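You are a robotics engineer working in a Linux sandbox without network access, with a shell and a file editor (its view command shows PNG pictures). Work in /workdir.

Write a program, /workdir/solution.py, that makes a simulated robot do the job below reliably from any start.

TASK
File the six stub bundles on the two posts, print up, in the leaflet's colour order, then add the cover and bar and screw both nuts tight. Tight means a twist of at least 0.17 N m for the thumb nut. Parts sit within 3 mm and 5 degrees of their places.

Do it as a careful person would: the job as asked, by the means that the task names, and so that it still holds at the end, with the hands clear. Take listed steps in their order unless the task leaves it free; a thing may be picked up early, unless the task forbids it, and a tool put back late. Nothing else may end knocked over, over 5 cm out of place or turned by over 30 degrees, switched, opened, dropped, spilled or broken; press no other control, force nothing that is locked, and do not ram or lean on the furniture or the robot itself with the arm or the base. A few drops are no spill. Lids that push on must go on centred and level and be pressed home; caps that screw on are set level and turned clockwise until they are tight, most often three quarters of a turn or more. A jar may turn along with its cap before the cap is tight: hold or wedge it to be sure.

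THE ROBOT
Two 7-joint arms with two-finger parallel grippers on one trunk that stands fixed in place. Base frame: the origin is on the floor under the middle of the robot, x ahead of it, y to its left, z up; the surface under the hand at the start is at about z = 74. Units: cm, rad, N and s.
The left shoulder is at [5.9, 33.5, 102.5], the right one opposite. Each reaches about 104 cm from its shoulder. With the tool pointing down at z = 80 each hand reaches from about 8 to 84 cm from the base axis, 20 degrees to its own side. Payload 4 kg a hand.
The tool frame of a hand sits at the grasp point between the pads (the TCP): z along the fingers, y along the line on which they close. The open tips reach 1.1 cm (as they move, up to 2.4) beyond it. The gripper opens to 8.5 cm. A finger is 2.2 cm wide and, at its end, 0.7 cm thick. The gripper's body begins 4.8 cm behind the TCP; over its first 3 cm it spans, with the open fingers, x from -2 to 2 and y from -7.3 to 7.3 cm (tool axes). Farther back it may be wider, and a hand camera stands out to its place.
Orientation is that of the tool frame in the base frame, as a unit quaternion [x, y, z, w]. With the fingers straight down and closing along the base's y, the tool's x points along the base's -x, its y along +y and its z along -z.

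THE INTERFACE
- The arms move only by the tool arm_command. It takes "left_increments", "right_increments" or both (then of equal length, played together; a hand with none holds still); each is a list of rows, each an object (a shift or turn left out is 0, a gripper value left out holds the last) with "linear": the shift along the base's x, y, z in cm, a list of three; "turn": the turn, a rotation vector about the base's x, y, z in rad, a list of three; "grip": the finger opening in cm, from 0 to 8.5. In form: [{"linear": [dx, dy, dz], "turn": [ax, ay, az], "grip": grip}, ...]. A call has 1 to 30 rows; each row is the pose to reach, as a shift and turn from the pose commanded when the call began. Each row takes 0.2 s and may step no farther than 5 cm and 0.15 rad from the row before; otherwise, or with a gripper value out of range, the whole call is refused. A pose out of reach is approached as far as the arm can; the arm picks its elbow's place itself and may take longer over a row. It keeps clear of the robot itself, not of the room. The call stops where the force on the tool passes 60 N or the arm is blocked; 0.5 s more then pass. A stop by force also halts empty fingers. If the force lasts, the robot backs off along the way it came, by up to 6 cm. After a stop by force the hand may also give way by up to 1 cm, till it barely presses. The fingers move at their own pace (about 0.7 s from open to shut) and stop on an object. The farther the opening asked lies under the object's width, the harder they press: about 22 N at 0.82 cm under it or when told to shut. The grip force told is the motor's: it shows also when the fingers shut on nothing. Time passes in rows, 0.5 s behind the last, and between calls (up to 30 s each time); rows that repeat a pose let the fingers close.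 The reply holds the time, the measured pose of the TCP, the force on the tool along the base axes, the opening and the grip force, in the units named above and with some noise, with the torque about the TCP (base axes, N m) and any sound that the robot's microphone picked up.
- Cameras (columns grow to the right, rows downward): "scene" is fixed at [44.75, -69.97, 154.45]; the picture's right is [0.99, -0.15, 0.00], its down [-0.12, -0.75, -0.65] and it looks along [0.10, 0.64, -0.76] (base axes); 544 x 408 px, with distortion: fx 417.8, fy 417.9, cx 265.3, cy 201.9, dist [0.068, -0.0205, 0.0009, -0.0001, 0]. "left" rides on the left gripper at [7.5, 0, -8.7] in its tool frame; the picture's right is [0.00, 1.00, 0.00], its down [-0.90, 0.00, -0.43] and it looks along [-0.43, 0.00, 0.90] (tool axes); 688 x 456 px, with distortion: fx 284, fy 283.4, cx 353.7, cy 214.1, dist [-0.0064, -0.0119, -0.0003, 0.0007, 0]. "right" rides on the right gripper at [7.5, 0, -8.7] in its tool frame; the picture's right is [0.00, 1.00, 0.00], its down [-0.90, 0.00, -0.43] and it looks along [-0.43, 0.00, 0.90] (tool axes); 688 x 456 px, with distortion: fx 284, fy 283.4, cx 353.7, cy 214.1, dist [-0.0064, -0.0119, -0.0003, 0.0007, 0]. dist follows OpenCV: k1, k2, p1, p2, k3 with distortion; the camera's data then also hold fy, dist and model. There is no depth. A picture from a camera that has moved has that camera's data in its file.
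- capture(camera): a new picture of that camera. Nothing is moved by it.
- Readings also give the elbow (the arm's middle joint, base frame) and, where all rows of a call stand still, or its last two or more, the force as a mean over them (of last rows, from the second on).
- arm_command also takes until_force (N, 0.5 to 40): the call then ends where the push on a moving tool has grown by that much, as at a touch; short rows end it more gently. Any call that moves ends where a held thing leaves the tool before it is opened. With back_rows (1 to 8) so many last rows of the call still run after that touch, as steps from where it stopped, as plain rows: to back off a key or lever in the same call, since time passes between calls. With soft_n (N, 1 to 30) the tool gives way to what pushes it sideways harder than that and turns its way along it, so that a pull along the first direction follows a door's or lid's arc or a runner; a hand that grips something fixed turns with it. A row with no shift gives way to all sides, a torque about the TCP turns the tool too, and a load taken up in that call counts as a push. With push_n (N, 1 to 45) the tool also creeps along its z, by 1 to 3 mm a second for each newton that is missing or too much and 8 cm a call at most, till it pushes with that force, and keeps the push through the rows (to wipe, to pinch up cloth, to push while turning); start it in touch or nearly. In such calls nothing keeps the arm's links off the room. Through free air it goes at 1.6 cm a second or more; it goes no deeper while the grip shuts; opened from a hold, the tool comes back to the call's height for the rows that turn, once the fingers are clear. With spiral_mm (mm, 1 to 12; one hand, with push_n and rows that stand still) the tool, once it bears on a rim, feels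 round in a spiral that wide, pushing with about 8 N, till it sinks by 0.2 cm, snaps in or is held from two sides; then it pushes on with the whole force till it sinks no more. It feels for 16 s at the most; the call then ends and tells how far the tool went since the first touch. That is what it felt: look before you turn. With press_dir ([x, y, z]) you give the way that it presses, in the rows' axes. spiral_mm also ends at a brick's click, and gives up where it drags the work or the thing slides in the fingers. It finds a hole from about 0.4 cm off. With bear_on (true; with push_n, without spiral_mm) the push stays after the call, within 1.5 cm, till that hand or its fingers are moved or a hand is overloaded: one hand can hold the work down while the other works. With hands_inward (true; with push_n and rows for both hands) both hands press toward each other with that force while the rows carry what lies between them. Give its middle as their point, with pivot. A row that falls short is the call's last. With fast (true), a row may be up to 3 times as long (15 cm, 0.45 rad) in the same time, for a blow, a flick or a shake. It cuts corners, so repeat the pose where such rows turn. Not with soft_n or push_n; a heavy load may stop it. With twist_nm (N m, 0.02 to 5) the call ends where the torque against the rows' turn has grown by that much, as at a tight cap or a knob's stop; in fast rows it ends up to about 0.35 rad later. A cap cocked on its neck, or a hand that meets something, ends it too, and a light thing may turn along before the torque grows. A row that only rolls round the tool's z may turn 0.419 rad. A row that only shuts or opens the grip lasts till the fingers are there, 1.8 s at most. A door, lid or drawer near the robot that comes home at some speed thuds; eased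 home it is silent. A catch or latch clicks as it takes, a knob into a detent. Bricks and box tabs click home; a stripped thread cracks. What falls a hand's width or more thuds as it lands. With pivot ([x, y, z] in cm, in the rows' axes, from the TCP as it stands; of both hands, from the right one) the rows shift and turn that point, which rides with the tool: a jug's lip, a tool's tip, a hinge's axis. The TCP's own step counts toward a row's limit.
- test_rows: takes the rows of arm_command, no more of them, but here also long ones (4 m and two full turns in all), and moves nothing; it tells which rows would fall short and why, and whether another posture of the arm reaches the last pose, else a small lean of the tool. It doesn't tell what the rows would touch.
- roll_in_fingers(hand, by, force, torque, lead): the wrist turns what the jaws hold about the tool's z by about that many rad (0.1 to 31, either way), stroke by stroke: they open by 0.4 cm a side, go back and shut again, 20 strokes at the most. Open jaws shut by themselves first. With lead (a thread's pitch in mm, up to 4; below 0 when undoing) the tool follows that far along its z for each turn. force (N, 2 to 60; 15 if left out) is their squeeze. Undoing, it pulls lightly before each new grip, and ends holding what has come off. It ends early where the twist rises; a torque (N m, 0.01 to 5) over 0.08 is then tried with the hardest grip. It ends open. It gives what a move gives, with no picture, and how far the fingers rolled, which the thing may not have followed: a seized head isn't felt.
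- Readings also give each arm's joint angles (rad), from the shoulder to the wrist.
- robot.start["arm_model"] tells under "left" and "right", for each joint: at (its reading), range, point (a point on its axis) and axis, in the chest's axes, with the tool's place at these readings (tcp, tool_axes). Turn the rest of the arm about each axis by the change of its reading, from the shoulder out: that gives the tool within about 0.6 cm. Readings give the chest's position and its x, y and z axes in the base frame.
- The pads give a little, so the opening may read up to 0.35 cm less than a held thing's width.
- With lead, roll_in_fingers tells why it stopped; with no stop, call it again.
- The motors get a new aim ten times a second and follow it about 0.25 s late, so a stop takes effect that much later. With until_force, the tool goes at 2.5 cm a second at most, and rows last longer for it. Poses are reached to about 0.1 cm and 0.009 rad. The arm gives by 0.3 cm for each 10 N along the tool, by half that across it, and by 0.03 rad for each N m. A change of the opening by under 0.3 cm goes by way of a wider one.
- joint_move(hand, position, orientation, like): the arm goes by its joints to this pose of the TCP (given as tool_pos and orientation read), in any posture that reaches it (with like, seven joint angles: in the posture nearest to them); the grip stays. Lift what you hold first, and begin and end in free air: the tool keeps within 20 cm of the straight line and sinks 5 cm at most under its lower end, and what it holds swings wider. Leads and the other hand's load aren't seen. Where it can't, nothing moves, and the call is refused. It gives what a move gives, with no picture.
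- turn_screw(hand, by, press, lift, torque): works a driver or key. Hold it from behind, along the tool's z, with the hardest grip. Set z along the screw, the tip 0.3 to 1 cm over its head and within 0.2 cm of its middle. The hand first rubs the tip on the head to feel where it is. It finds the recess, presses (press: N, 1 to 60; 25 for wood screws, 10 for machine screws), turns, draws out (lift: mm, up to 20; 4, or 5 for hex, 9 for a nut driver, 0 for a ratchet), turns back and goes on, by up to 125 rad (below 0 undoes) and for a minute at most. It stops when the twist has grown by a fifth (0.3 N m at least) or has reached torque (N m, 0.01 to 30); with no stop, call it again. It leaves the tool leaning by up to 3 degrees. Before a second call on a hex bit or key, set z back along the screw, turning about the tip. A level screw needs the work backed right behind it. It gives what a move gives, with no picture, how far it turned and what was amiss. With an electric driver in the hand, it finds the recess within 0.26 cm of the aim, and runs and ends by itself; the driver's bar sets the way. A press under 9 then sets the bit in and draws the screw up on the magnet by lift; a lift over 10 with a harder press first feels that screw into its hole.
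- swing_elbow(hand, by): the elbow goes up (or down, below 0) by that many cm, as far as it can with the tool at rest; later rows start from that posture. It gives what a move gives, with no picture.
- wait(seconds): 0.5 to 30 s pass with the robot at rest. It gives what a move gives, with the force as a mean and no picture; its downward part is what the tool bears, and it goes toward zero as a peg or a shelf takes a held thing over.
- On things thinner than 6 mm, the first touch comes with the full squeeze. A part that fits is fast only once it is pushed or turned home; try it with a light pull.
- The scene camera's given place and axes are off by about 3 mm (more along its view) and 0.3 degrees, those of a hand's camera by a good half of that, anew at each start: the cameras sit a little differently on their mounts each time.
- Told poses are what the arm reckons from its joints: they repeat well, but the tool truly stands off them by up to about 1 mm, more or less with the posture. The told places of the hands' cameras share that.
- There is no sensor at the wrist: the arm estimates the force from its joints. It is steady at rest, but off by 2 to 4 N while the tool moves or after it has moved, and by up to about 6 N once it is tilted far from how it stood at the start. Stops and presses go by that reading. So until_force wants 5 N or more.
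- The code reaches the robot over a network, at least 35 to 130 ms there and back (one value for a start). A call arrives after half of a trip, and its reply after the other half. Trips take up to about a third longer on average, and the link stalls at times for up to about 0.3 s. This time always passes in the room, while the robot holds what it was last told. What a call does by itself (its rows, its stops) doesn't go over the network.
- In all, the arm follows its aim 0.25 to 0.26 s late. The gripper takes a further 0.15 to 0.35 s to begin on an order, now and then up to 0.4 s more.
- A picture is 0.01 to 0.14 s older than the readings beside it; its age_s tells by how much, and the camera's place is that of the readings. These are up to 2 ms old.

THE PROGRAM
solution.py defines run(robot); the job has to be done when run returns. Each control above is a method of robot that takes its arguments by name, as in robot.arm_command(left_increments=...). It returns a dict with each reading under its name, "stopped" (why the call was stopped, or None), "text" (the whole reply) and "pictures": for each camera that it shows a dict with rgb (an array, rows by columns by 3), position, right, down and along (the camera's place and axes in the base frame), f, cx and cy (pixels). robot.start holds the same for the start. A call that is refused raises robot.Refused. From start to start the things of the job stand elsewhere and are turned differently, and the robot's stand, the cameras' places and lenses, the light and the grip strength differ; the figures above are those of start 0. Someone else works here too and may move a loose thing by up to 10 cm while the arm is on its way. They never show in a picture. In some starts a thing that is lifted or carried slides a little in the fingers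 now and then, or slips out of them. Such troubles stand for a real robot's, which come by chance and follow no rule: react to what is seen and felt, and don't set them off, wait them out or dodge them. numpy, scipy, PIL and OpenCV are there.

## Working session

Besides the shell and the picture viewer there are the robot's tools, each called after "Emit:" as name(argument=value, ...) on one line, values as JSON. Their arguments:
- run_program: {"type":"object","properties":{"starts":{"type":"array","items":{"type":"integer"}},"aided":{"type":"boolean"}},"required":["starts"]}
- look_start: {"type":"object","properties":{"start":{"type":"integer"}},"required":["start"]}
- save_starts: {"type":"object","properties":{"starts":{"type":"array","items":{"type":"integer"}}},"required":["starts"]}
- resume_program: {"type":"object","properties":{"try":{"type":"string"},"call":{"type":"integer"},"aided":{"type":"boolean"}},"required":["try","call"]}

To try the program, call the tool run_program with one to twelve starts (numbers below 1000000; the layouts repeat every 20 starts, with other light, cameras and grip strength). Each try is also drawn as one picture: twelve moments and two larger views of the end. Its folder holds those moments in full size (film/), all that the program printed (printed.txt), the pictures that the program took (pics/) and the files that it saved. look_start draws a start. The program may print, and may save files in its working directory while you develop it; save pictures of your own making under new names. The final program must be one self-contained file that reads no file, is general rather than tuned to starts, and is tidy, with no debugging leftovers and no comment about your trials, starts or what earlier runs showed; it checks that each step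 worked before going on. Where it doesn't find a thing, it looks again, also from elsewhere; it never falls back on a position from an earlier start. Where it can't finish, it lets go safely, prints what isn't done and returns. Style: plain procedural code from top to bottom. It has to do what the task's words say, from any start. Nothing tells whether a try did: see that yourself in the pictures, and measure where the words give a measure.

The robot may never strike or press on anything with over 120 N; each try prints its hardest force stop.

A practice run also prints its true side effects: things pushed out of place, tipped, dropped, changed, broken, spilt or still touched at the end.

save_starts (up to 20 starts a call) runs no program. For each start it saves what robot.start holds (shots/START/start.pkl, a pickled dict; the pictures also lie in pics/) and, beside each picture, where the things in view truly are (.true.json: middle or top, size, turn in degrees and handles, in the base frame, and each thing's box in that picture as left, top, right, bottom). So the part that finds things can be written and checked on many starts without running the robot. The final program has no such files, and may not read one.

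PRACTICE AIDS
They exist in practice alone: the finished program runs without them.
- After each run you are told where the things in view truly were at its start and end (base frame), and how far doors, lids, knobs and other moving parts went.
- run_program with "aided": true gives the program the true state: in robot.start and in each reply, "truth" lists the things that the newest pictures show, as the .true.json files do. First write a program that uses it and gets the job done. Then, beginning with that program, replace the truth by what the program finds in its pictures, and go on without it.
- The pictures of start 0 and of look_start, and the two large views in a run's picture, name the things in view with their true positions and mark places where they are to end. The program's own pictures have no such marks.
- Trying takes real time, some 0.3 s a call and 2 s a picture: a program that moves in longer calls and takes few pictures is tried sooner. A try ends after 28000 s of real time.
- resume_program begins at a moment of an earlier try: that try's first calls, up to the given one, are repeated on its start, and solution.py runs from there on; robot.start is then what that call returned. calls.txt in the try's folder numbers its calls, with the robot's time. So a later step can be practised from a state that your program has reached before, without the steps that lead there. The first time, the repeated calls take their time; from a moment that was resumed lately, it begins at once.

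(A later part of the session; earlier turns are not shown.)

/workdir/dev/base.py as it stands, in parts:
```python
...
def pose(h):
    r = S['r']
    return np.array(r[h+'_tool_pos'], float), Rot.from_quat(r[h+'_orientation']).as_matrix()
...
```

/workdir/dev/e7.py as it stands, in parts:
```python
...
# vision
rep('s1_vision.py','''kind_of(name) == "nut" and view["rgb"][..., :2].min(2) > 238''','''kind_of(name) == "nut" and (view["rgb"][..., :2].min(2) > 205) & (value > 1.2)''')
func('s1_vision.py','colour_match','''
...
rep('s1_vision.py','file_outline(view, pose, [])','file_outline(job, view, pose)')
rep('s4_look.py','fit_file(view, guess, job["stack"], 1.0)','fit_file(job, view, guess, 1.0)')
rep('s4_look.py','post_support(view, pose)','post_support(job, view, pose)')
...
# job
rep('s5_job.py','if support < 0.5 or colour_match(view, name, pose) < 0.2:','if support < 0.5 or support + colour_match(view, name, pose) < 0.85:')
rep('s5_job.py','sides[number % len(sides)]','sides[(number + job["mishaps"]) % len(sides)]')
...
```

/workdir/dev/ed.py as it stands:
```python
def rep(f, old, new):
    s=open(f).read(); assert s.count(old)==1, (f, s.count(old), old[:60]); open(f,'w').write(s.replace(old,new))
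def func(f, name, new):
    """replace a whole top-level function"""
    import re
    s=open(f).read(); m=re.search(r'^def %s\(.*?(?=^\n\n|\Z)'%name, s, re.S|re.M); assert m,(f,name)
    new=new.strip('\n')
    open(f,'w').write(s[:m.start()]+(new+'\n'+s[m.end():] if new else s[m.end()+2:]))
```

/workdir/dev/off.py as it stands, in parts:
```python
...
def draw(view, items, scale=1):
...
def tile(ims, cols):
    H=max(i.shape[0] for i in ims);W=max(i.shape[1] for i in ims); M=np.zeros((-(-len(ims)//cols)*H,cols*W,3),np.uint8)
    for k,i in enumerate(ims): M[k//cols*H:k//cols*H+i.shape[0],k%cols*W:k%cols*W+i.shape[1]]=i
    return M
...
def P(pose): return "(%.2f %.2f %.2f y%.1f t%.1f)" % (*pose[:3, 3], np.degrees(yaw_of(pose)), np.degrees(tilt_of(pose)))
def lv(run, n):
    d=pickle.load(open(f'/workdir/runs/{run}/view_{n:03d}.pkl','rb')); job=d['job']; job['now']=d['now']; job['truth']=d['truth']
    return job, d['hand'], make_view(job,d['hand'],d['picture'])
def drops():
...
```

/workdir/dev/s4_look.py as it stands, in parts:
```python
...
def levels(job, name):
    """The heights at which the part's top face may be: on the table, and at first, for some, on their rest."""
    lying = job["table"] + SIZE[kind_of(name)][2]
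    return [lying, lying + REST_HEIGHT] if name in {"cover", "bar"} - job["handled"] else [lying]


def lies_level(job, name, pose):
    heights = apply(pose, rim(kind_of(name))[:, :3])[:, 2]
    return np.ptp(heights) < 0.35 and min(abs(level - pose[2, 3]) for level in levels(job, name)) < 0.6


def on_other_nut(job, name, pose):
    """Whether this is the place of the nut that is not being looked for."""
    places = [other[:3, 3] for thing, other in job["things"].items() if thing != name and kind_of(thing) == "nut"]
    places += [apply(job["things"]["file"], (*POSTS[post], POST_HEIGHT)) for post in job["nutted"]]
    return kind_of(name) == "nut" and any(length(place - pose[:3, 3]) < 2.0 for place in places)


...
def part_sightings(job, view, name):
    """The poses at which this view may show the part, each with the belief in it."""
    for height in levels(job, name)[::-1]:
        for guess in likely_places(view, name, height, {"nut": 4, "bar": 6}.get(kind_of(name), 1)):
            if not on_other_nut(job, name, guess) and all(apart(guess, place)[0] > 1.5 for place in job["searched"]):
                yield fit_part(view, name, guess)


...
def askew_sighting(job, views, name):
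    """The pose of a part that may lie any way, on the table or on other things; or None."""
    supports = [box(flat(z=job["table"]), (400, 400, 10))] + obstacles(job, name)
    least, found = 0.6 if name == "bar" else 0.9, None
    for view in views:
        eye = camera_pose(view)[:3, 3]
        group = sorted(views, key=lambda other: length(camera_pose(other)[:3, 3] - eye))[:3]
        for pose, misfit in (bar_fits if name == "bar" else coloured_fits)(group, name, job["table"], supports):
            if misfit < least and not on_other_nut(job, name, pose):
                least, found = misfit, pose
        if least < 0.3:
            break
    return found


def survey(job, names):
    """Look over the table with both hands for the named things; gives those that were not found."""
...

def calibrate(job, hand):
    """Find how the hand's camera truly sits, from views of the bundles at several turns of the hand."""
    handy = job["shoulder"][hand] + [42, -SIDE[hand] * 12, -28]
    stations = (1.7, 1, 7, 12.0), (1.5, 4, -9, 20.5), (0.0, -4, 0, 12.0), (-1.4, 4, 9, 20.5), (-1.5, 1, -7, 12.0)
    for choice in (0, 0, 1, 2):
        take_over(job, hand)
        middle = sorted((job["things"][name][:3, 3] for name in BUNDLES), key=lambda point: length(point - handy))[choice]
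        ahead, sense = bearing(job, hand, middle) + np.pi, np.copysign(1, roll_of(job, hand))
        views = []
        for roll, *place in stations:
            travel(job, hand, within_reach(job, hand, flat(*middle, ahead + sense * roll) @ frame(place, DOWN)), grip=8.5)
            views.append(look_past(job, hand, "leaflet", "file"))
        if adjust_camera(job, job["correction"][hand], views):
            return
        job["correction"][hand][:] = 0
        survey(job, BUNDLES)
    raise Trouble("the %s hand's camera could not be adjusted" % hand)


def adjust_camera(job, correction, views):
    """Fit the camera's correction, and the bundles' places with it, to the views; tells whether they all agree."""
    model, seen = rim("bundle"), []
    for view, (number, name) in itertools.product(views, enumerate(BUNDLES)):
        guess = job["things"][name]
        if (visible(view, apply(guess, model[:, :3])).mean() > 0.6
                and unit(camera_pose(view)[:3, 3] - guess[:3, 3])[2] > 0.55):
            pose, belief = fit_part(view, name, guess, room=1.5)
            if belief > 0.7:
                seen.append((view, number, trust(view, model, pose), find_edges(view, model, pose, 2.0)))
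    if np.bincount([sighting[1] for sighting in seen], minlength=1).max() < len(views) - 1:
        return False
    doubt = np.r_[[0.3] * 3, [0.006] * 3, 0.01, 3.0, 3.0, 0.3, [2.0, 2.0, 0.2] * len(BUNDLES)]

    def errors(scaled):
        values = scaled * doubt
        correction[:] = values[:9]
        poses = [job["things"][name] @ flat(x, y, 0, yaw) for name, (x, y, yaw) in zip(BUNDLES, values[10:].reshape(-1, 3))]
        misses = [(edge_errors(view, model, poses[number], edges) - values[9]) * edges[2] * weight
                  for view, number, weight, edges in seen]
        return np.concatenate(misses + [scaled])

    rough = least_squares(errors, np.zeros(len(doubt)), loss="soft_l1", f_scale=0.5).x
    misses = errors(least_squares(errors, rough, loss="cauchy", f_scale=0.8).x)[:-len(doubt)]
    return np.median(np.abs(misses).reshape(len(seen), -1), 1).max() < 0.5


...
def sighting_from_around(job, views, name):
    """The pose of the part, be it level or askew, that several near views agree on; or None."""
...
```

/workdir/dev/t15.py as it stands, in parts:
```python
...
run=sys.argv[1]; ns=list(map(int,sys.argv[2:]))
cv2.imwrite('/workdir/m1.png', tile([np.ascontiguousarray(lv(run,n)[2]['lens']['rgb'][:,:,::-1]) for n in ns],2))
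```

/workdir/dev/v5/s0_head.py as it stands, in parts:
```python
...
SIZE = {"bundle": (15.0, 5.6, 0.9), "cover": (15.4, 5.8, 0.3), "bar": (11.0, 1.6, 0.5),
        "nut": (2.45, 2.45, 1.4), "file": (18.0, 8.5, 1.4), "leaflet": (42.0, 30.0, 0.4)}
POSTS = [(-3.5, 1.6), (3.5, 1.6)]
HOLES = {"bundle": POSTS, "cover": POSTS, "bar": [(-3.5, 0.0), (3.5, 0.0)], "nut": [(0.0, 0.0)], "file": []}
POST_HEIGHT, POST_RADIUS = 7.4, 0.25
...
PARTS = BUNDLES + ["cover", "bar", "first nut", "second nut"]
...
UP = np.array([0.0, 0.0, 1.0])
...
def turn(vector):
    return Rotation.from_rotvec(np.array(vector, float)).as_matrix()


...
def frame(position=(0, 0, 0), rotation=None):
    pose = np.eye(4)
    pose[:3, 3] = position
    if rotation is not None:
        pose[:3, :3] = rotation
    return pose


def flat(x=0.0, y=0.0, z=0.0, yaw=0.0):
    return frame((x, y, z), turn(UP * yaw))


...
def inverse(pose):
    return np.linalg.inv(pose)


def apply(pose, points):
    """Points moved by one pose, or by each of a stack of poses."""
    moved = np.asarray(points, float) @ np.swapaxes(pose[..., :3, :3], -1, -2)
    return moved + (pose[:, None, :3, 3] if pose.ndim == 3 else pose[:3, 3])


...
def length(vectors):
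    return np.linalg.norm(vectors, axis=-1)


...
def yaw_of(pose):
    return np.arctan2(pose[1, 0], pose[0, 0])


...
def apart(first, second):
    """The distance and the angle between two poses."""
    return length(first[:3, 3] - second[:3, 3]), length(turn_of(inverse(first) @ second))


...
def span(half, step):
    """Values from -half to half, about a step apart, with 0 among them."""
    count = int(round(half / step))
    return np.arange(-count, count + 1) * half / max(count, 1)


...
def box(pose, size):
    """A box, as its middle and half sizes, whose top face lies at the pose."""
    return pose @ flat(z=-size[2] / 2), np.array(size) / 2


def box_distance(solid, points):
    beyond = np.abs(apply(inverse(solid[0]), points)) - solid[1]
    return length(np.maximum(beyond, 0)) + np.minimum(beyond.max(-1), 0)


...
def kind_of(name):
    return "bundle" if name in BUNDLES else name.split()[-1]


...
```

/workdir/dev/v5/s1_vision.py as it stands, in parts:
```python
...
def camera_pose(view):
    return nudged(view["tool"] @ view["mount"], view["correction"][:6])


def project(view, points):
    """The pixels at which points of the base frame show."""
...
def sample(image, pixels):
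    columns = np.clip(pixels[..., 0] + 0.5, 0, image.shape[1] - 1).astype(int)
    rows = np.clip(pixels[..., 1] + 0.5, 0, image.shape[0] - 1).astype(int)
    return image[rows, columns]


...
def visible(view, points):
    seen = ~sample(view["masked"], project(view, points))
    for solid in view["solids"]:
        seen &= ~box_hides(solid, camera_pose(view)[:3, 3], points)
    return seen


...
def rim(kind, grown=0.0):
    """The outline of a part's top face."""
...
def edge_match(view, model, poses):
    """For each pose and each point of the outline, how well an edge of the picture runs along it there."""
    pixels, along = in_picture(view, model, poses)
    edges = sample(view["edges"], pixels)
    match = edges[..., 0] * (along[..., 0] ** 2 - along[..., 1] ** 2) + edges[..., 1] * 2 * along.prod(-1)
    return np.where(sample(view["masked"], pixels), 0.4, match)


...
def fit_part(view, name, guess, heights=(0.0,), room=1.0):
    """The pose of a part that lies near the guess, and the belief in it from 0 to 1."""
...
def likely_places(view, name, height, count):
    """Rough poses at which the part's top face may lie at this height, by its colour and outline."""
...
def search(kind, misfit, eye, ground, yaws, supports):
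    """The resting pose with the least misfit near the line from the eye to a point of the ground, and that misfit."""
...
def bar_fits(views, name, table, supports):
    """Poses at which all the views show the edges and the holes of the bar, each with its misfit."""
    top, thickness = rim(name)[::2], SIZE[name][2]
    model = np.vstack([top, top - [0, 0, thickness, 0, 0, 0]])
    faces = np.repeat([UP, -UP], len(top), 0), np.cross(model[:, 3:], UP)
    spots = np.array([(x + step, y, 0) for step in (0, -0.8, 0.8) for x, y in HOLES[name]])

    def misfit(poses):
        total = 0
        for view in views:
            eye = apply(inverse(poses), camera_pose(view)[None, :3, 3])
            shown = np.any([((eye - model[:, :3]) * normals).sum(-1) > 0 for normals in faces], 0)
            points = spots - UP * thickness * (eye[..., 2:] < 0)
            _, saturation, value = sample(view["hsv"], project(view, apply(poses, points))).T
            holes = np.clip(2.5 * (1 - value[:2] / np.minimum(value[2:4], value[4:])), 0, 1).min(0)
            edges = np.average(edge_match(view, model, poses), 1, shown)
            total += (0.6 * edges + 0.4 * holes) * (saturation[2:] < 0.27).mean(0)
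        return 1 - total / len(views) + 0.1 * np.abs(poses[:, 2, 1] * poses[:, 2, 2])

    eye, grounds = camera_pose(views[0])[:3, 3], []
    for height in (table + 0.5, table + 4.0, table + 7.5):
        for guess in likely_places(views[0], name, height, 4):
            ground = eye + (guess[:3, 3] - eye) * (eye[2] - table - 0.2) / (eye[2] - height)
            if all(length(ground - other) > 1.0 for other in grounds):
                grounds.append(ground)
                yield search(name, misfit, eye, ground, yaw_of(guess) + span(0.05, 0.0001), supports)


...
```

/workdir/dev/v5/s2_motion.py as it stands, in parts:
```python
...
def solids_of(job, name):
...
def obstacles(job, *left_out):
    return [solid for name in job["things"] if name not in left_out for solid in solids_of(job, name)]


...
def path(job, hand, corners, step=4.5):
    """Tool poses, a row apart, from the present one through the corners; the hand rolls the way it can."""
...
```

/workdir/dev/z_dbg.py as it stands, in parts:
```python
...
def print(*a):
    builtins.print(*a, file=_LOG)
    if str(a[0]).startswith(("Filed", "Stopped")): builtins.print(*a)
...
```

```bash
cd /workdir/dev; cat ed.py; cat t14.py; cat t13.py; cat t9.py
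```

```text
def rep(f, old, new):
    s=open(f).read(); assert s.count(old)==1, (f, s.count(old), old[:60]); open(f,'w').write(s.replace(old,new))
def func(f, name, new):
    """replace a whole top-level function"""
    import re
    s=open(f).read(); m=re.search(r'^def %s\(.*?(?=^\n\n|\Z)'%name, s, re.S|re.M); assert m,(f,name)
    new=new.strip('\n')
    open(f,'w').write(s[:m.start()]+(new+'\n'+s[m.end():] if new else s[m.end()+2:]))
exec(open('off.py').read().replace("open(f).read(), f","open(f).read().replace('1).max() < 1.0','1).max()'), f"))
import re
for d in sorted(glob.glob('../runs/010_*')):
    run=os.path.basename(d); T=open(d+'/printed.txt').read(); o=[]
    ns=[int(n)+1 for n in re.findall(r'\. (\d+) calibrate>travel',T) if os.path.exists(d+'/view_%03d.pkl'%(int(n)+1))]
    for g in (ns[:5],ns[5:]):
        if not g: continue
        vs=[lv(run,n) for n in g]; job,h,_=vs[0]
        for v in vs: v[2]['correction']=job['correction'][h]; v[2]['solids']=solids_of(job,'leaflet')+solids_of(job,'file')
        o.append('%.2f'%adjust_camera(job,job['correction'][h],[v[2] for v in vs]))
    B=[]
    for n in re.findall(r'\[(\d+) \d+s\] fit_file',T):
        job,h,v=lv(run,int(n))
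        if len(job['nutted'])==2 and run!='010_start117':
            ts=job['truth']['things'] if isinstance(job['truth'],dict) else job['truth']; c=[t['centre'] for t in ts if t['name'].startswith('two')][0]
            p,b=fit_file(job,v,job['things']['file'],0.7); B.append('%.2f/%.2f'%(b,length(p[:2,3]-c[:2])))
    print(run,o,' '.join(B))
exec(open('off.py').read())
import re, collections
R=collections.defaultdict(list)
for d in sorted(glob.glob('../runs/010_*')):
    run=os.path.basename(d); done=set()
    for l in open(d+'/printed.txt'):
        m=re.match(r'\[(\d+) \d+s\] lies_at (.*?) (True|False)',l)
        if not m or m[1] in done: continue
        done.add(m[1]); n,name=int(m[1]),m[2]; kind=kind_of(name)
        if run=='010_start100' and n>228 or run=='010_start113' and n>340: continue
        job,h,v=lv(run,n); ts=job['truth']['things'] if isinstance(job['truth'],dict) else job['truth']
        for seat,post in seats(job,name):
            if abs(yaw_of(seat))>0.01: continue
            model, expected = rim(kind), job["things"]["file"] @ seat
            true=any(NAMES[t['name'][:3]]==name.split()[-1] and length(np.array(t['centre'])-apply(expected,(0,0,-SIZE[kind][2]/2)))<0.45 for t in ts)
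            start = best_match(v, model, nudged(expected, lattice(span(0.3, 0.1), span(0.3, 0.1), [0], [0], [0], [0])))
            pose, support = refine([v], model, start, [0.3, 0.3, 0.1, 0.01, 0.01, 0.05], expected)
            like=likeness(v,name)
            R[kind,true].append((support,*apart(pose,expected),mean_over(v,like,pose,rim(kind,-0.35)),colour_match(v,name,pose),marks(v,kind,pose),visible(v,apply(pose,model[:,:3])).mean(),int(run[-3:]),n))
for k in sorted(R):
    a=np.array(R[k]); print(k,len(a),'\n  min',a.min(0)[:7],'\n  max',a.max(0)[:7])
    a=a[a[:,0].argsort()]; print(a[:3] if k[1] else a[-3:])
job,h,v=lv('010_start117',555); p=v['tool']@job['load']['held']; px=project(v,apply(p,rim('nut',-0.35)[:,:3])); print(np.percentile(sample(v['rgb'],px),[10,50],axis=0),np.median(sample(v['hsv'],px),0), v['lens']['rgb'].max((0,1)))
exec(open('off.py').read())
for run,n,name,tr in drops():
    if sys.argv[1:] and kind_of(name) not in sys.argv[1:]: continue
    vs=[]
    for k in (4,2):
        job,h,v=lv(run,n+k); v['solids']=solids_of(job,'leaflet')+solids_of(job,'file'); vs.append(v)
    vs=vs[::-1]; job['nutted']=set(); t=time.time(); kind=kind_of(name)
    p=sighting_from_around(job,vs,name); how=p is not None and lies_level(job,name,p)
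    o='%s %s %s | %s %s %.0fs'%(run[4:],name,tr[tr.index('['):tr.rindex('[')],how,p is not None and P(p@flat(z=-SIZE[kind][2]/2)),time.time()-t)
    if p is not None:
        note(job,name,p); t=time.time(); c=choose_grasp(job,name,job['things'][name])
        if c: held=inverse(c[1])@job['things'][name]; o+=' grasp lean %s slant %s shift %.1f'%(np.degrees(lean_and_yaw(c[1])[0])[:2].round(),np.degrees(turn_of(held@frame(rotation=DOWN))).round(),inverse(held)[0,3])
        o+=' %.0fs'%(time.time()-t); t=time.time()
        try: d=choose_drag(job,name); o+=' drag %s %.0fs'%(d[2][:2],time.time()-t)
        except Trouble as e: o+=' NO DRAG'
    print(o)
```

```bash
cd /workdir/dev; cat > e8.py <<'EOF'
from ed import *
func('s4_look.py','lies_level','''
def lies_level(job, name, pose):
    """Whether the thing lies flat at one of its levels; only a part that has been handled may lie on others."""
    heights = apply(pose, rim(kind_of(name))[:, :3])[:, 2]
    return np.ptp(heights) < 0.35 and (name not in job["handled"] or pose[2, 3] < levels(job, name)[0] + 0.6)
''')
func('s4_look.py','on_other_nut','''
def ruled_out(job, name, pose):
    """Whether this place was searched in vain, or is that of the nut that is not being looked for."""
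    places = [place[:3, 3] for place in job["searched"]]
    if kind_of(name) == "nut":
        places += [other[:3, 3] for thing, other in job["things"].items() if thing != name and kind_of(thing) == "nut"]
        places += [apply(job["things"]["file"], (*POSTS[post], POST_HEIGHT)) for post in job["nutted"]]
    return any(length(place - pose[:3, 3]) < 1.8 for place in places)
''')
rep('s4_look.py','''if not on_other_nut(job, name, guess) and all(apart(guess, place)[0] > 1.5 for place in job["searched"]):''','''if not ruled_out(job, name, guess):''')
rep('s4_look.py','''            if misfit < least and not on_other_nut(job, name, pose):
''','''            printed = box_distance(solids_of(job, "leaflet")[0], pose[:3, 3]) < 1.5
            if misfit < least and not printed and not ruled_out(job, name, pose):
''')
rep('s4_look.py','fit_part(view, name, guess, room=1.5)','fit_part(view, name, guess, span(0.7, 0.7), room=1.5)')
rep('s4_look.py','np.r_[[0.3] * 3, [0.006]','np.r_[0.3, 0.3, 0.5, [0.006]')
rep('s5_job.py','''            calibrate(job, hand)
''','''            calibrate(job, hand)
        survey(job, PARTS)
''')
rep('s1_vision.py','(table + 0.5, table + 4.0, table + 7.5)','table + np.array([0.5, 2.0, 4.0, 7.5])')
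EOF
python e8.py; cat > t16.py <<'EOF'
exec(open('off.py').read())
run='011_start133'
vs=[]
for n in (504,506,508):
    job,h,v=lv(run,n); v['solids']=solids_of(job,'leaflet')+solids_of(job,'file'); vs.append(v)
supports = [box(flat(z=job["table"]), (400, 400, 10))] + obstacles(job, 'bar')
for i in range(3):
    g=vs[i:]+vs[:i]
    for hh in (0.5,2.0): print(hh,[P(p) for p in likely_places(g[0],'bar',job['table']+hh,4)])
    for p,m in bar_fits(g,'bar',job['table'],supports): print(i,P(p),'%.2f'%m)
EOF
time python t16.py
```

```text
0.5 ['(77.75 27.12 74.56 y8.2 t0.0)', '(61.25 -6.90 74.56 y151.4 t0.0)', '(81.75 11.86 74.56 y94.1 t0.0)', '(68.25 -1.15 74.56 y61.4 t0.0)']
2.0 ['(62.00 7.85 76.06 y61.4 t0.0)', '(63.25 10.10 76.06 y61.4 t0.0)', '(82.75 -17.88 76.06 y90.0 t0.0)', '(58.00 0.35 76.06 y61.4 t0.0)']
0 (77.61 26.53 75.20 y7.4 t1.1) 0.71
0 (61.43 -6.91 75.09 y148.3 t7.2) 0.75
0 (81.82 11.18 75.82 y83.4 t45.4) 0.57
0 (69.24 1.54 75.26 y60.5 t72.3) 0.70
0 (62.31 7.88 75.76 y64.1 t89.8) 0.67
0 (63.66 9.86 75.83 y61.0 t0.3) 0.73
0 (83.09 -17.51 75.04 y88.1 t46.0) 0.58
0 (58.23 0.30 76.03 y60.1 t3.6) 0.53
0 (62.16 -5.63 76.15 y154.8 t0.5) 0.77
0 (62.46 7.72 75.88 y61.0 t1.3) 0.70
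0 (68.70 1.55 75.73 y55.7 t71.9) 0.71
0 (87.61 20.09 76.59 y-158.5 t80.0) 0.65
0 (83.64 -11.86 82.06 y164.7 t41.8) 0.66
0.5 ['(61.00 -6.91 74.56 y147.3 t0.0)', '(62.75 -7.91 74.56 y151.4 t0.0)', '(96.50 -29.15 74.56 y163.7 t0.0)', '(81.75 12.33 74.56 y90.0 t0.0)']
2.0 ['(65.25 -2.18 76.06 y57.3 t0.0)', '(61.25 -7.17 76.06 y147.3 t0.0)', '(82.00 12.29 76.06 y94.1 t0.0)', '(82.50 -6.17 76.06 y90.0 t0.0)']
1 (62.45 -7.70 74.47 y148.8 t0.6) 0.77
1 (62.46 -7.60 74.58 y149.6 t0.1) 0.77
1 (96.20 -28.79 76.14 y166.0 t16.4) 0.78
1 (81.56 11.24 76.07 y80.5 t45.6) 0.54
1 (65.49 -1.92 76.02 y62.3 t2.0) 0.85
1 (82.69 12.31 75.86 y89.5 t40.8) 0.67
1 (82.44 -3.01 75.56 y96.9 t46.4) 0.58
1 (62.19 -5.60 76.17 y153.7 t0.5) 0.77
1 (83.43 4.96 77.27 y94.7 t89.9) 0.72
1 (86.20 -23.07 78.10 y161.2 t90.0) 0.69
1 (82.54 -6.97 79.77 y-120.7 t88.6) 0.70
1 (62.28 -5.65 76.10 y154.1 t1.0) 0.77
1 (84.16 5.66 80.94 y13.9 t78.1) 0.66
0.5 ['(78.00 26.73 74.56 y4.1 t0.0)', '(60.75 -6.95 74.56 y151.4 t0.0)', '(82.50 -11.19 74.56 y94.1 t0.0)', '(62.50 -7.94 74.56 y151.4 t0.0)']
2.0 ['(63.00 10.27 76.06 y61.4 t0.0)', '(82.25 -9.66 76.06 y90.0 t0.0)', '(82.00 -4.68 76.06 y90.0 t0.0)', '(76.50 25.95 76.06 y8.2 t0.0)']
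2 (77.58 26.48 75.07 y5.1 t2.2) 0.71
2 (61.46 -6.91 75.20 y148.6 t5.8) 0.74
2 (82.52 -10.17 75.26 y96.1 t46.6) 0.57
2 (61.44 -6.91 75.08 y148.3 t7.3) 0.75
2 (61.52 8.00 77.48 y62.7 t88.5) 0.74
2 (82.74 -6.31 75.45 y94.7 t48.2) 0.55
2 (81.49 -4.40 76.22 y102.4 t46.5) 0.57
2 (82.51 -7.46 75.71 y96.9 t48.4) 0.55
2 (81.84 16.60 81.03 y12.8 t21.6) 0.76
2 (63.61 9.88 75.86 y60.9 t0.8) 0.73
2 (79.83 -5.04 78.13 y35.9 t43.8) 0.59
2 (82.70 -7.10 75.50 y95.0 t48.1) 0.55
real	0m48.844s
user	0m48.480s
sys	0m0.227s
```

```bash
cd /workdir; cat runs/*/log.txt runs/00*/printed.txt runs/010*/printed.txt 2>/dev/null | grep -E "^(blue|yellow|orange|green|pink|purple|cover|bar|first nut|second nut|tightening): " | grep -v purpose | sed -E 's/^(blue|yellow|orange|green|pink|purple)/bundle/; s/stopped in row [0-9]+( \([a-z]+ hand\))?: //; s/^(first|second) //' | cut -c1-70 | sort | uniq -c
```

```text
      1 bar: it could not be made out from near by; trying again
      1 bar: it left the fingers; trying again
      3 bar: no hand can get at it
      5 bar: no hand can get at it; trying again
      1 bar: not found: bar; trying again
      2 bar: row 1 steps farther than a row can; nothing moved
      1 bar: the fingers did not close on it
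      1 bar: the fingers did not close on it; trying again
      1 bar: the left arm fell short of its goal
      1 bar: the left arm fell short of its goal; trying again
      3 bar: the right arm fell short of its goal
      6 bundle: a finger came down on something
      1 bundle: it jammed on the posts
      1 bundle: it jammed on the posts; trying again
     19 bundle: it left the fingers
      4 bundle: it left the fingers; trying again
      2 bundle: it slid in the fingers
      1 bundle: it slid in the fingers; trying again
     11 bundle: no hand can get at it; trying again
     13 bundle: the file is not where it was
      2 bundle: the fingers did not close on it
      1 bundle: the held thing left the tool; the commanded pose is now the me
      6 cover: it left the fingers
      1 cover: the fingers did not close on it
      4 cover: the fingers did not close on it; trying again
      1 cover: the held thing left the tool; the commanded pose is now the mea
      9 nut: it does not sit in the fingers as it should
      1 nut: it is nowhere to be seen
      2 nut: it left the fingers
      1 nut: the fingers did not close on it
      9 nut: there is no free place to set it down
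      6 tightening: the file is not where it was
```

```bash
cd /workdir/dev; grep -n "ruled_out\|on_other_nut" s*.py; grep -n "def bar_fits" -A28 s1_vision.py; grep -l "bar: it left\|nut: it left" ../runs/*/printed.txt ../runs/*/log.txt
```

```text
s4_look.py:35:def ruled_out(job, name, pose):
s4_look.py:61:            if not ruled_out(job, name, guess):
s4_look.py:88:            if misfit < least and not printed and not ruled_out(job, name, pose):
354:def bar_fits(views, name, table, supports):
355-    """Poses at which all the views show the edges and the holes of the bar, each with its misfit."""
356-    top, thickness = rim(name)[::2], SIZE[name][2]
357-    model = np.vstack([top, top - [0, 0, thickness, 0, 0, 0]])
358-    faces = np.repeat([UP, -UP], len(top), 0), np.cross(model[:, 3:], UP)
359-    spots = np.array([(x + step, y, 0) for step in (0, -0.8, 0.8) for x, y in HOLES[name]])
360-
361-    def misfit(poses):
362-        total = 0
363-        for view in views:
364-            eye = apply(inverse(poses), camera_pose(view)[None, :3, 3])
365-            shown = np.any([((eye - model[:, :3]) * normals).sum(-1) > 0 for normals in faces], 0)
366-            points = spots - UP * thickness * (eye[..., 2:] < 0)
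367-            _, saturation, value = sample(view["hsv"], project(view, apply(poses, points))).T
368-            holes = np.clip(2.5 * (1 - value[:2] / np.minimum(value[2:4], value[4:])), 0, 1).min(0)
369-            edges = np.average(edge_match(view, model, poses), 1, shown)
370-            total += (0.6 * edges + 0.4 * holes) * (saturation[2:] < 0.27).mean(0)
371-        return 1 - total / len(views) + 0.1 * np.abs(poses[:, 2, 1] * poses[:, 2, 2])
372-
373-    eye, grounds = camera_pose(views[0])[:3, 3], []
374-    for height in table + np.array([0.5, 2.0, 4.0, 7.5]):
375-        for guess in likely_places(views[0], name, height, 4):
376-            ground = eye + (guess[:3, 3] - eye) * (eye[2] - table - 0.2) / (eye[2] - height)
377-            if all(length(ground - other) > 1.0 for other in grounds):
378-                grounds.append(ground)
379-                yield search(name, misfit, eye, ground, yaw_of(guess) + span(0.05, 0.0001), supports)
380-
381-
382-# ---------------------------------------------------------------- the file and the leaflet
../runs/008_start2/printed.txt
../runs/010_start103/printed.txt
../runs/010_start110/printed.txt
```

```bash
cd /workdir/dev; cat > t17.py <<'EOF'
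exec(open('off.py').read())
import re
from multiprocessing import Pool
cv2.setNumThreads(1)
name='bar'
cases=[]
for d in sorted(glob.glob('../runs/01*')):
    f=d+'/log.txt' if os.path.exists(d+'/log.txt') else d+'/printed.txt'
    for n in re.findall(r'\[(\d+) \d+s\] AROUND bar',open(f).read())[:(3 if d.endswith('011_start133') else 99)]:
        cases.append((os.path.basename(d),[int(n)-4,int(n)-2,int(n)]))
cases+=[(run,[n+2,n+4]) for run,n,nm,tr in drops() if nm=='bar']
if sys.argv[1:]: cases=[c for c in cases if any(c[0].startswith(a) for a in sys.argv[1:])]
def one(c):
    run,ns=c; vs=[]; tr=None
    for n in ns:
        job,h,v=lv(run,n); v['solids']=solids_of(dict(job,nutted=set()),'leaflet')+solids_of(dict(job,nutted=set()),'file'); vs.append(v)
        ts=job['truth']['things'] if isinstance(job['truth'],dict) else job['truth']
        tr=next(((t['centre'],t['yaw'],t['tilt']) for t in ts or [] if t['name'].startswith('cla')),tr)
    job['nutted']=set(); job['searched']=[]; job['handled'].add('bar'); t=time.time()
    supports = [box(flat(z=job["table"]), (400, 400, 10))] + obstacles(job, 'bar')
    fits=[f for i in range(len(vs)) for f in bar_fits(vs[i:]+vs[:i],'bar',job['table'],supports) if box_distance(solids_of(job,'leaflet')[0],f[0][:3,3])>1.5]
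    good=[m for p,m in fits if tr and length(apply(p,(0,0,-0.25))-tr[0])<0.8]; bad=[m for p,m in fits if not tr or length(apply(p,(0,0,-0.25))-tr[0])>=0.8]
    dt=time.time()-t
    p=sighting_from_around(job,vs,name)
    return '%s %s true %s | good %.2f bad %.2f | %s %.0fs'%(run,ns[-1],tr,min(good,default=9),min(bad,default=9),p is not None and P(p@flat(z=-0.25)),dt)
with Pool(os.cpu_count()) as pool:
    for o in pool.imap(one,cases): print(o,flush=True)
EOF
nproc; time OMP_NUM_THREADS=1 python t17.py
```

```text
2
010_start100 448 true ([38.7, 10.6, 74.2], -161.0, 0) | good 0.08 bad 0.58 | (38.69 10.66 74.20 y19.3 t2.8) 35s
010_start101 258 true ([61.9, 7.9, 74.2], -90.0, 0) | good 0.11 bad 0.59 | (61.91 7.95 74.33 y90.0 t4.1) 38s
010_start103 401 true ([35.8, 21.7, 74.2], 6.0, 0) | good 0.23 bad 0.47 | (35.85 21.70 74.21 y5.8 t1.3) 35s
010_start107 364 true ([71.7, -3.3, 74.2], -74.0, 0) | good 0.02 bad 0.65 | (71.69 -3.41 74.37 y105.3 t1.6) 28s
010_start115 202 true ([80.5, 20.0, 75.4], -103.0, 0) | good 0.10 bad 0.61 | (80.44 19.99 75.77 y77.5 t3.3) 32s
010_start116 378 true ([49.5, -15.0, 81.3], -125.0, 180) | good 0.08 bad 0.59 | (49.49 -15.02 81.34 y54.7 t1.2) 37s
010_start116 384 true ([49.5, -15.0, 81.3], -125.0, 180) | good 0.08 bad 0.57 | (49.47 -15.01 81.43 y54.8 t5.9) 37s
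010_start117 462 true ([78.2, 36.5, 75.2], -72.0, 10) | good 0.05 bad 0.49 | (78.17 36.65 75.34 y108.2 t10.5) 28s
011_start128 216 true ([62.0, 8.0, 74.2], -121.0, 0) | good 0.16 bad 0.68 | (62.06 8.02 74.32 y59.0 t0.9) 31s
011_start133 508 true ([58.3, 0.3, 75.6], -119.0, 0) | good 0.53 bad 0.54 | (58.23 0.25 75.81 y60.9 t3.1) 38s
011_start133 514 true ([58.3, 0.3, 75.6], -119.0, 0) | good 9.00 bad 0.51 | (81.98 7.77 77.48 y79.3 t68.5) 37s
011_start133 520 true ([58.3, 0.3, 75.6], -119.0, 0) | good 9.00 bad 0.50 | (81.82 9.98 75.84 y86.8 t66.7) 35s
009_start0 161 true ([56.8, 4.3, 74.8], -93.0, 90) | good 0.51 bad 0.49 | (44.95 5.86 76.46 y-160.9 t89.5) 18s
009_start16 160 true ([57.0, -6.1, 74.2], -24.0, 180) | good 0.15 bad 0.43 | (56.88 -5.90 74.10 y154.8 t1.8) 25s
009_start7 167 true ([59.0, 7.4, 74.5], -174.0, 165) | good 0.08 bad 0.54 | (58.90 7.32 74.39 y5.6 t9.5) 23s
009_start13 214 true ([71.4, 10.3, 75.5], -110.0, 13) | good 0.02 bad 0.48 | (71.24 10.30 75.54 y70.0 t12.8) 28s
009_start19 159 true ([60.9, 3.8, 76.4], -89.0, 23) | good 0.08 bad 0.49 | (60.98 3.65 76.47 y90.7 t23.5) 24s
real	6m55.484s
user	13m21.738s
sys	0m0.884s
```

```bash
cd /workdir/dev; cat > e9.py <<'EOF'
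from ed import *
func('s1_vision.py','bar_fits','''
def bar_fits(views, name, table, supports):
    """Poses at which the views show the edges and the holes of the bar, each with its misfit."""
    top, thickness = rim(name)[::2], SIZE[name][2]
    model = np.vstack([top, top - [0, 0, thickness, 0, 0, 0]])
    faces = np.repeat([UP, -UP], len(top), 0), np.cross(model[:, 3:], UP)
    halves = np.array([model[:, 0] < 0, model[:, 0] > 0], float).T
    spots = np.array([(x + step, y, 0) for step in (0, -0.8, 0.8) for x, y in HOLES[name]])

    def misfit(poses):
        scores, sightings = 0, 0
        for view in views:
            eye = apply(inverse(poses), camera_pose(view)[None, :3, 3])
            shown = np.any([((eye - model[:, :3]) * normals).sum(-1) > 0 for normals in faces], 0)
            points = apply(poses, spots - UP * thickness * (eye[..., 2:] < 0))
            _, saturation, value = sample(view["hsv"], project(view, points)).reshape(-1, 3, 2, 3).transpose(3, 1, 0, 2)
            holes = np.clip(2.5 * (1 - value[0] / value[1:].min(0)), 0, 1)
            edges = (edge_match(view, model, poses) * shown) @ halves / (shown @ halves)
            seen = visible(view, points[:, :2] + 0.2 * UP)
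            scores += np.array([edges, holes]) * (saturation[1:] < 0.35).mean(0) * seen
            sightings += seen
        edges, holes = scores / np.maximum(sightings, 2)
        return 1 - 0.6 * edges.mean(1) - 0.4 * holes.min(1) + 0.1 * np.abs(poses[:, 2, 1] * poses[:, 2, 2])

    eye, grounds = camera_pose(views[0])[:3, 3], []
    for height in table + np.array([0.5, 2.0, 4.0, 7.5]):
        for guess in likely_places(views[0], name, height, 4):
            ground = eye + (guess[:3, 3] - eye) * (eye[2] - table - 0.2) / (eye[2] - height)
            if all(length(ground - other) > 1.0 for other in grounds):
                grounds.append(ground)
                yield search(name, misfit, eye, ground, yaw_of(guess) + span(0.05, 0.0001), supports)
''')
EOF
python e9.py; time OMP_NUM_THREADS=1 python t17.py
```

```text
010_start100 448 true ([38.7, 10.6, 74.2], -161.0, 0) | good 0.08 bad 0.53 | (38.69 10.66 74.20 y19.3 t2.8) 27s
010_start101 258 true ([61.9, 7.9, 74.2], -90.0, 0) | good 0.11 bad 0.48 | (61.91 7.95 74.33 y90.0 t4.1) 31s
010_start103 401 true ([35.8, 21.7, 74.2], 6.0, 0) | good 0.24 bad 0.32 | (35.85 21.70 74.21 y5.8 t1.3) 31s
010_start107 364 true ([71.7, -3.3, 74.2], -74.0, 0) | good 0.02 bad 0.61 | (71.69 -3.41 74.37 y105.3 t1.6) 28s
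010_start115 202 true ([80.5, 20.0, 75.4], -103.0, 0) | good 0.10 bad 0.54 | (80.44 19.99 75.77 y77.5 t3.3) 30s
010_start116 378 true ([49.5, -15.0, 81.3], -125.0, 180) | good 0.08 bad 0.55 | (49.49 -15.02 81.34 y54.7 t1.2) 39s
010_start116 384 true ([49.5, -15.0, 81.3], -125.0, 180) | good 0.08 bad 0.54 | (49.47 -15.01 81.43 y54.9 t6.1) 47s
010_start117 462 true ([78.2, 36.5, 75.2], -72.0, 10) | good 0.05 bad 0.48 | (78.17 36.65 75.34 y108.2 t10.5) 28s
011_start128 216 true ([62.0, 8.0, 74.2], -121.0, 0) | good 0.17 bad 0.55 | (62.06 8.02 74.32 y59.0 t0.9) 32s
011_start133 508 true ([58.3, 0.3, 75.6], -119.0, 0) | good 0.47 bad 0.51 | (58.23 0.25 75.81 y60.9 t2.6) 36s
011_start133 514 true ([58.3, 0.3, 75.6], -119.0, 0) | good 9.00 bad 0.50 | (81.23 4.30 78.00 y106.6 t69.4) 36s
011_start133 520 true ([58.3, 0.3, 75.6], -119.0, 0) | good 9.00 bad 0.49 | (81.91 -3.08 76.49 y82.1 t67.1) 37s
009_start0 161 true ([56.8, 4.3, 74.8], -93.0, 90) | good 0.51 bad 0.49 | (55.99 -2.94 76.09 y7.9 t68.3) 18s
009_start16 160 true ([57.0, -6.1, 74.2], -24.0, 180) | good 0.15 bad 0.42 | (56.88 -5.90 74.11 y154.9 t1.7) 17s
009_start7 167 true ([59.0, 7.4, 74.5], -174.0, 165) | good 0.08 bad 0.53 | (58.90 7.32 74.39 y5.6 t9.5) 17s
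009_start13 214 true ([71.4, 10.3, 75.5], -110.0, 13) | good 0.02 bad 0.49 | (71.24 10.30 75.54 y70.0 t12.8) 19s
009_start19 159 true ([60.9, 3.8, 76.4], -89.0, 23) | good 0.09 bad 0.48 | (60.98 3.65 76.48 y90.7 t23.5) 16s/workdir/dev/s1_vision.py:370: RuntimeWarning: invalid value encountered in divide
  edges = (edge_match(view, model, poses) * shown) @ halves / (shown @ halves)
/workdir/dev/s1_vision.py:370: RuntimeWarning: invalid value encountered in divide
  edges = (edge_match(view, model, poses) * shown) @ halves / (shown @ halves)

real	6m19.489s
user	12m17.495s
sys	0m0.665s
```

```bash
cd /workdir/dev; cat > t16.py <<'EOF'
exec(open('off.py').read())
name='bar'; ims=[]
top, thickness = rim(name)[::2], SIZE[name][2]
model = np.vstack([top, top - [0, 0, thickness, 0, 0, 0]])
faces = np.repeat([UP, -UP], len(top), 0), np.cross(model[:, 3:], UP)
spots = np.array([(x + step, y, 0) for step in (0, -0.8, 0.8) for x, y in HOLES[name]])
for run,ns,pose in (('011_start133',(504,506,508),flat(58.25,0.28,75.92,np.radians(61))),('009_start0',(163,165),flat(56.8,4.3,74.8,np.radians(-93))@frame(rotation=turn([np.pi/2,0,0]))@flat(z=.25))):
  for n in ns:
    job,h,v=lv(run,n); job['nutted']=set(); v['solids']=solids_of(job,'leaflet')+solids_of(job,'file')
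    poses=pose[None]; eye = apply(inverse(poses), camera_pose(v)[None, :3, 3])
    shown = np.any([((eye - model[:, :3]) * normals).sum(-1) > 0 for normals in faces], 0)
    points = apply(poses, spots - UP * thickness * (eye[..., 2:] < 0))
    print(n, sample(v['hsv'],project(v,points))[0].T[1:], visible(v,points[:,:2]+0.2*UP), np.average(edge_match(v,model,poses),1,shown), np.average(edge_match(v,model,poses),1,shown&visible(v,apply(poses,model[:,:3])+0.2*UP)))
    im=draw(v,[(model[shown[0]],pose,'')],3); c=(project(v,pose[:3,3])*3).astype(int); ims.append(im[max(0,c[1]-280):c[1]+280,max(0,c[0]-230):c[0]+230])
cv2.imwrite('/workdir/m1.png',tile(ims,3))
EOF
python t16.py
```

```text
504 [[0.12 0.16 0.07 0.22 0.15 0.22]
 [0.24 0.33 0.8  0.77 0.81 0.73]] [[ True  True]] [0.62] [0.57]
506 [[0.17 0.58 0.11 0.57 0.13 0.4 ]
 [0.22 0.85 1.17 0.86 1.04 0.95]] [[ True False]] [0.33] [0.83]
508 [[0.09 0.29 0.04 0.43 0.11 0.43]
 [0.19 0.18 0.76 0.82 0.74 0.78]] [[ True  True]] [0.7] [0.67]Traceback (most recent call last):
  File "/workdir/dev/t16.py", line 9, in <module>
    job,h,v=lv(run,n); job['nutted']=set(); v['solids']=solids_of(job,'leaflet')+solids_of(job,'file')
            ~~^^^^^^^
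  File "<string>", line 34, in lv
FileNotFoundError: [Errno 2] No such file or directory: '/workdir/runs/009_start0/view_163.pkl'
```

View /workdir/m1.png

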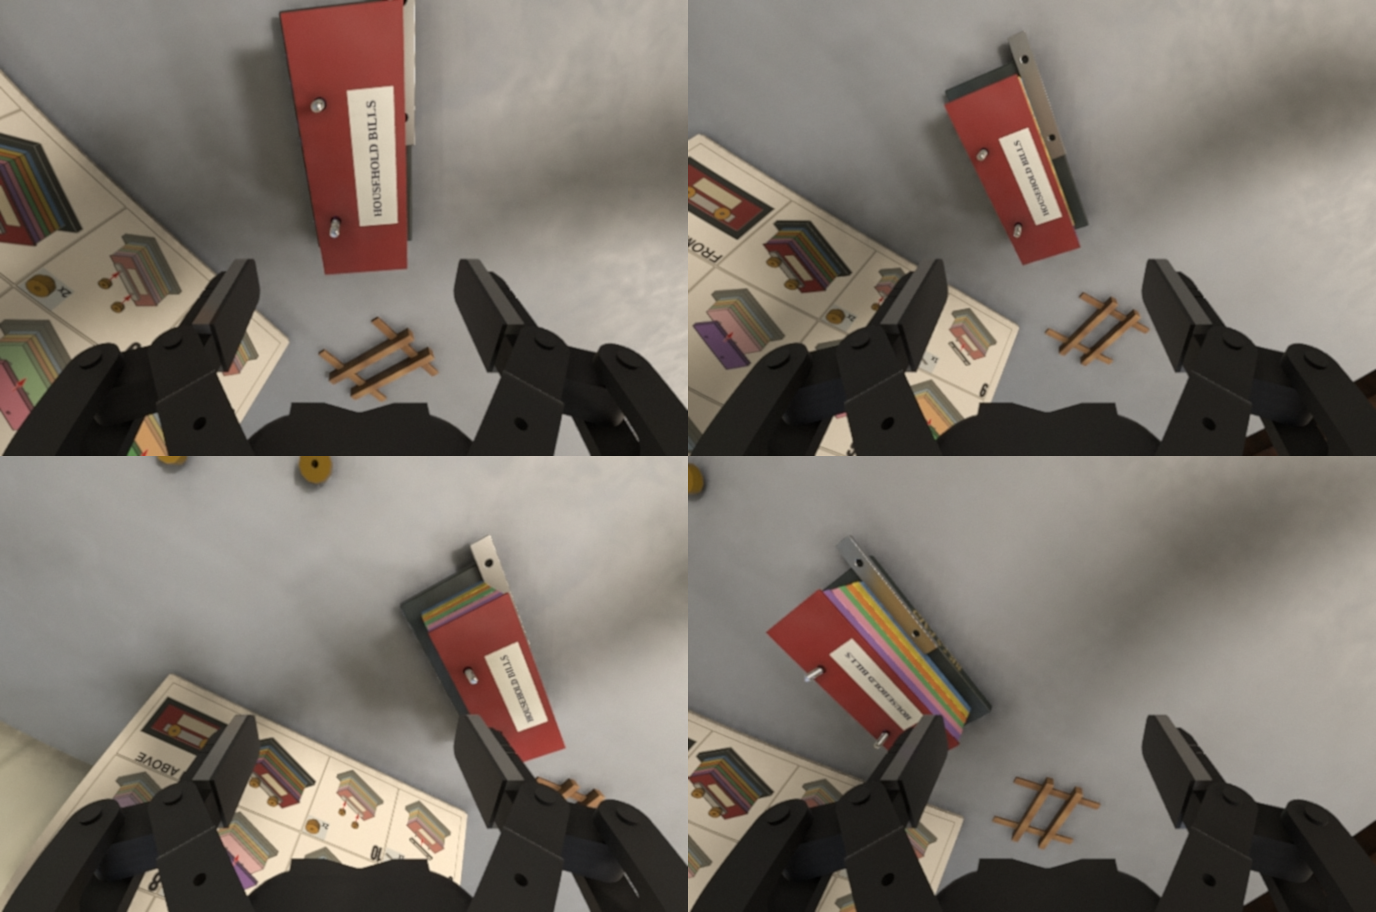

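```bash
cd /workdir/dev; cat > e10.py <<'EOF'
from ed import *
rep('s1_vision.py','''            _, saturation, value = sample(view["hsv"], project(view, points)).reshape(-1, 3, 2, 3).transpose(3, 1, 0, 2)
            holes = np.clip(2.5 * (1 - value[0] / value[1:].min(0)), 0, 1)
            edges = (edge_match(view, model, poses) * shown) @ halves / (shown @ halves)
            seen = visible(view, points[:, :2] + 0.2 * UP)
            scores += np.array([edges, holes]) * (saturation[1:] < 0.35).mean(0) * seen
''','''            _, saturation, value = np.moveaxis(sample(view["hsv"], project(view, np.split(points, 3, 1))), -1, 0)
            holes = np.clip(2.5 * (1 - value[0] / value[1:].min(0)), 0, 1) * (saturation[1:] < 0.5).mean(0)
            edges = (edge_match(view, model, poses) * shown) @ halves / np.maximum(shown @ halves, 1)
            seen = visible(view, points[:, :2] + 0.2 * UP)
            scores += np.array([edges * (saturation[1:] < 0.27).mean(0), holes]) * seen
''')
rep('s1_vision.py','''                yield search(name, misfit, eye, ground, yaw_of(guess) + span(0.05, 0.0001), supports)
''','''                pose, least = search(name, misfit, eye, ground, yaw_of(guess) + span(0.05, 0.0001), supports)
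                # Edges without holes will do only away from the other things, which have straight edges too.
                if least < 0.4 or all(box_distance(solid, pose[:3, 3]) > 3.5 for solid in supports[1:]):
                    yield pose, least
''')
EOF
python e10.py; time OMP_NUM_THREADS=1 python t17.py
```

```text
010_start100 448 true ([38.7, 10.6, 74.2], -161.0, 0) | good 0.08 bad 0.54 | (38.69 10.66 74.20 y19.3 t2.8) 25s
010_start101 258 true ([61.9, 7.9, 74.2], -90.0, 0) | good 0.11 bad 0.68 | (61.91 7.95 74.33 y90.0 t4.1) 30s
010_start103 401 true ([35.8, 21.7, 74.2], 6.0, 0) | good 0.24 bad 0.36 | (35.85 21.70 74.21 y5.8 t1.3) 29s
010_start107 364 true ([71.7, -3.3, 74.2], -74.0, 0) | good 0.02 bad 9.00 | (71.69 -3.41 74.37 y105.3 t1.6) 28s
010_start115 202 true ([80.5, 20.0, 75.4], -103.0, 0) | good 0.10 bad 0.89 | (80.44 19.99 75.77 y77.5 t3.3) 29s
010_start116 378 true ([49.5, -15.0, 81.3], -125.0, 180) | good 0.08 bad 0.71 | (49.49 -15.02 81.34 y54.7 t1.2) 33s
010_start116 384 true ([49.5, -15.0, 81.3], -125.0, 180) | good 0.08 bad 0.67 | (49.47 -15.01 81.43 y54.9 t6.1) 36s
010_start117 462 true ([78.2, 36.5, 75.2], -72.0, 10) | good 0.05 bad 0.58 | (78.17 36.65 75.34 y108.2 t10.5) 27s
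011_start128 216 true ([62.0, 8.0, 74.2], -121.0, 0) | good 0.17 bad 0.55 | (62.06 8.02 74.32 y59.0 t0.9) 29s
011_start133 508 true ([58.3, 0.3, 75.6], -119.0, 0) | good 0.27 bad 0.57 | (58.23 0.25 75.81 y60.9 t2.9) 33s
011_start133 514 true ([58.3, 0.3, 75.6], -119.0, 0) | good 9.00 bad 0.54 | (81.18 1.92 78.38 y72.4 t70.1) 36s
011_start133 520 true ([58.3, 0.3, 75.6], -119.0, 0) | good 9.00 bad 0.49 | (81.91 -3.08 76.49 y82.1 t67.1) 37s
009_start0 161 true ([56.8, 4.3, 74.8], -93.0, 90) | good 9.00 bad 9.00 | (57.03 4.25 73.84 y86.9 t0.4) 17s
009_start16 160 true ([57.0, -6.1, 74.2], -24.0, 180) | good 0.15 bad 0.77 | (56.88 -5.90 74.11 y154.9 t1.7) 17s
009_start7 167 true ([59.0, 7.4, 74.5], -174.0, 165) | good 0.08 bad 0.69 | (58.90 7.32 74.39 y5.6 t9.5) 17s
009_start13 214 true ([71.4, 10.3, 75.5], -110.0, 13) | good 0.02 bad 9.00 | (71.24 10.30 75.54 y70.0 t12.8) 18s
009_start19 159 true ([60.9, 3.8, 76.4], -89.0, 23) | good 0.09 bad 9.00 | (60.98 3.65 76.48 y90.7 t23.5) 15s
real	5m37.663s
user	11m1.289s
sys	0m0.656s
```

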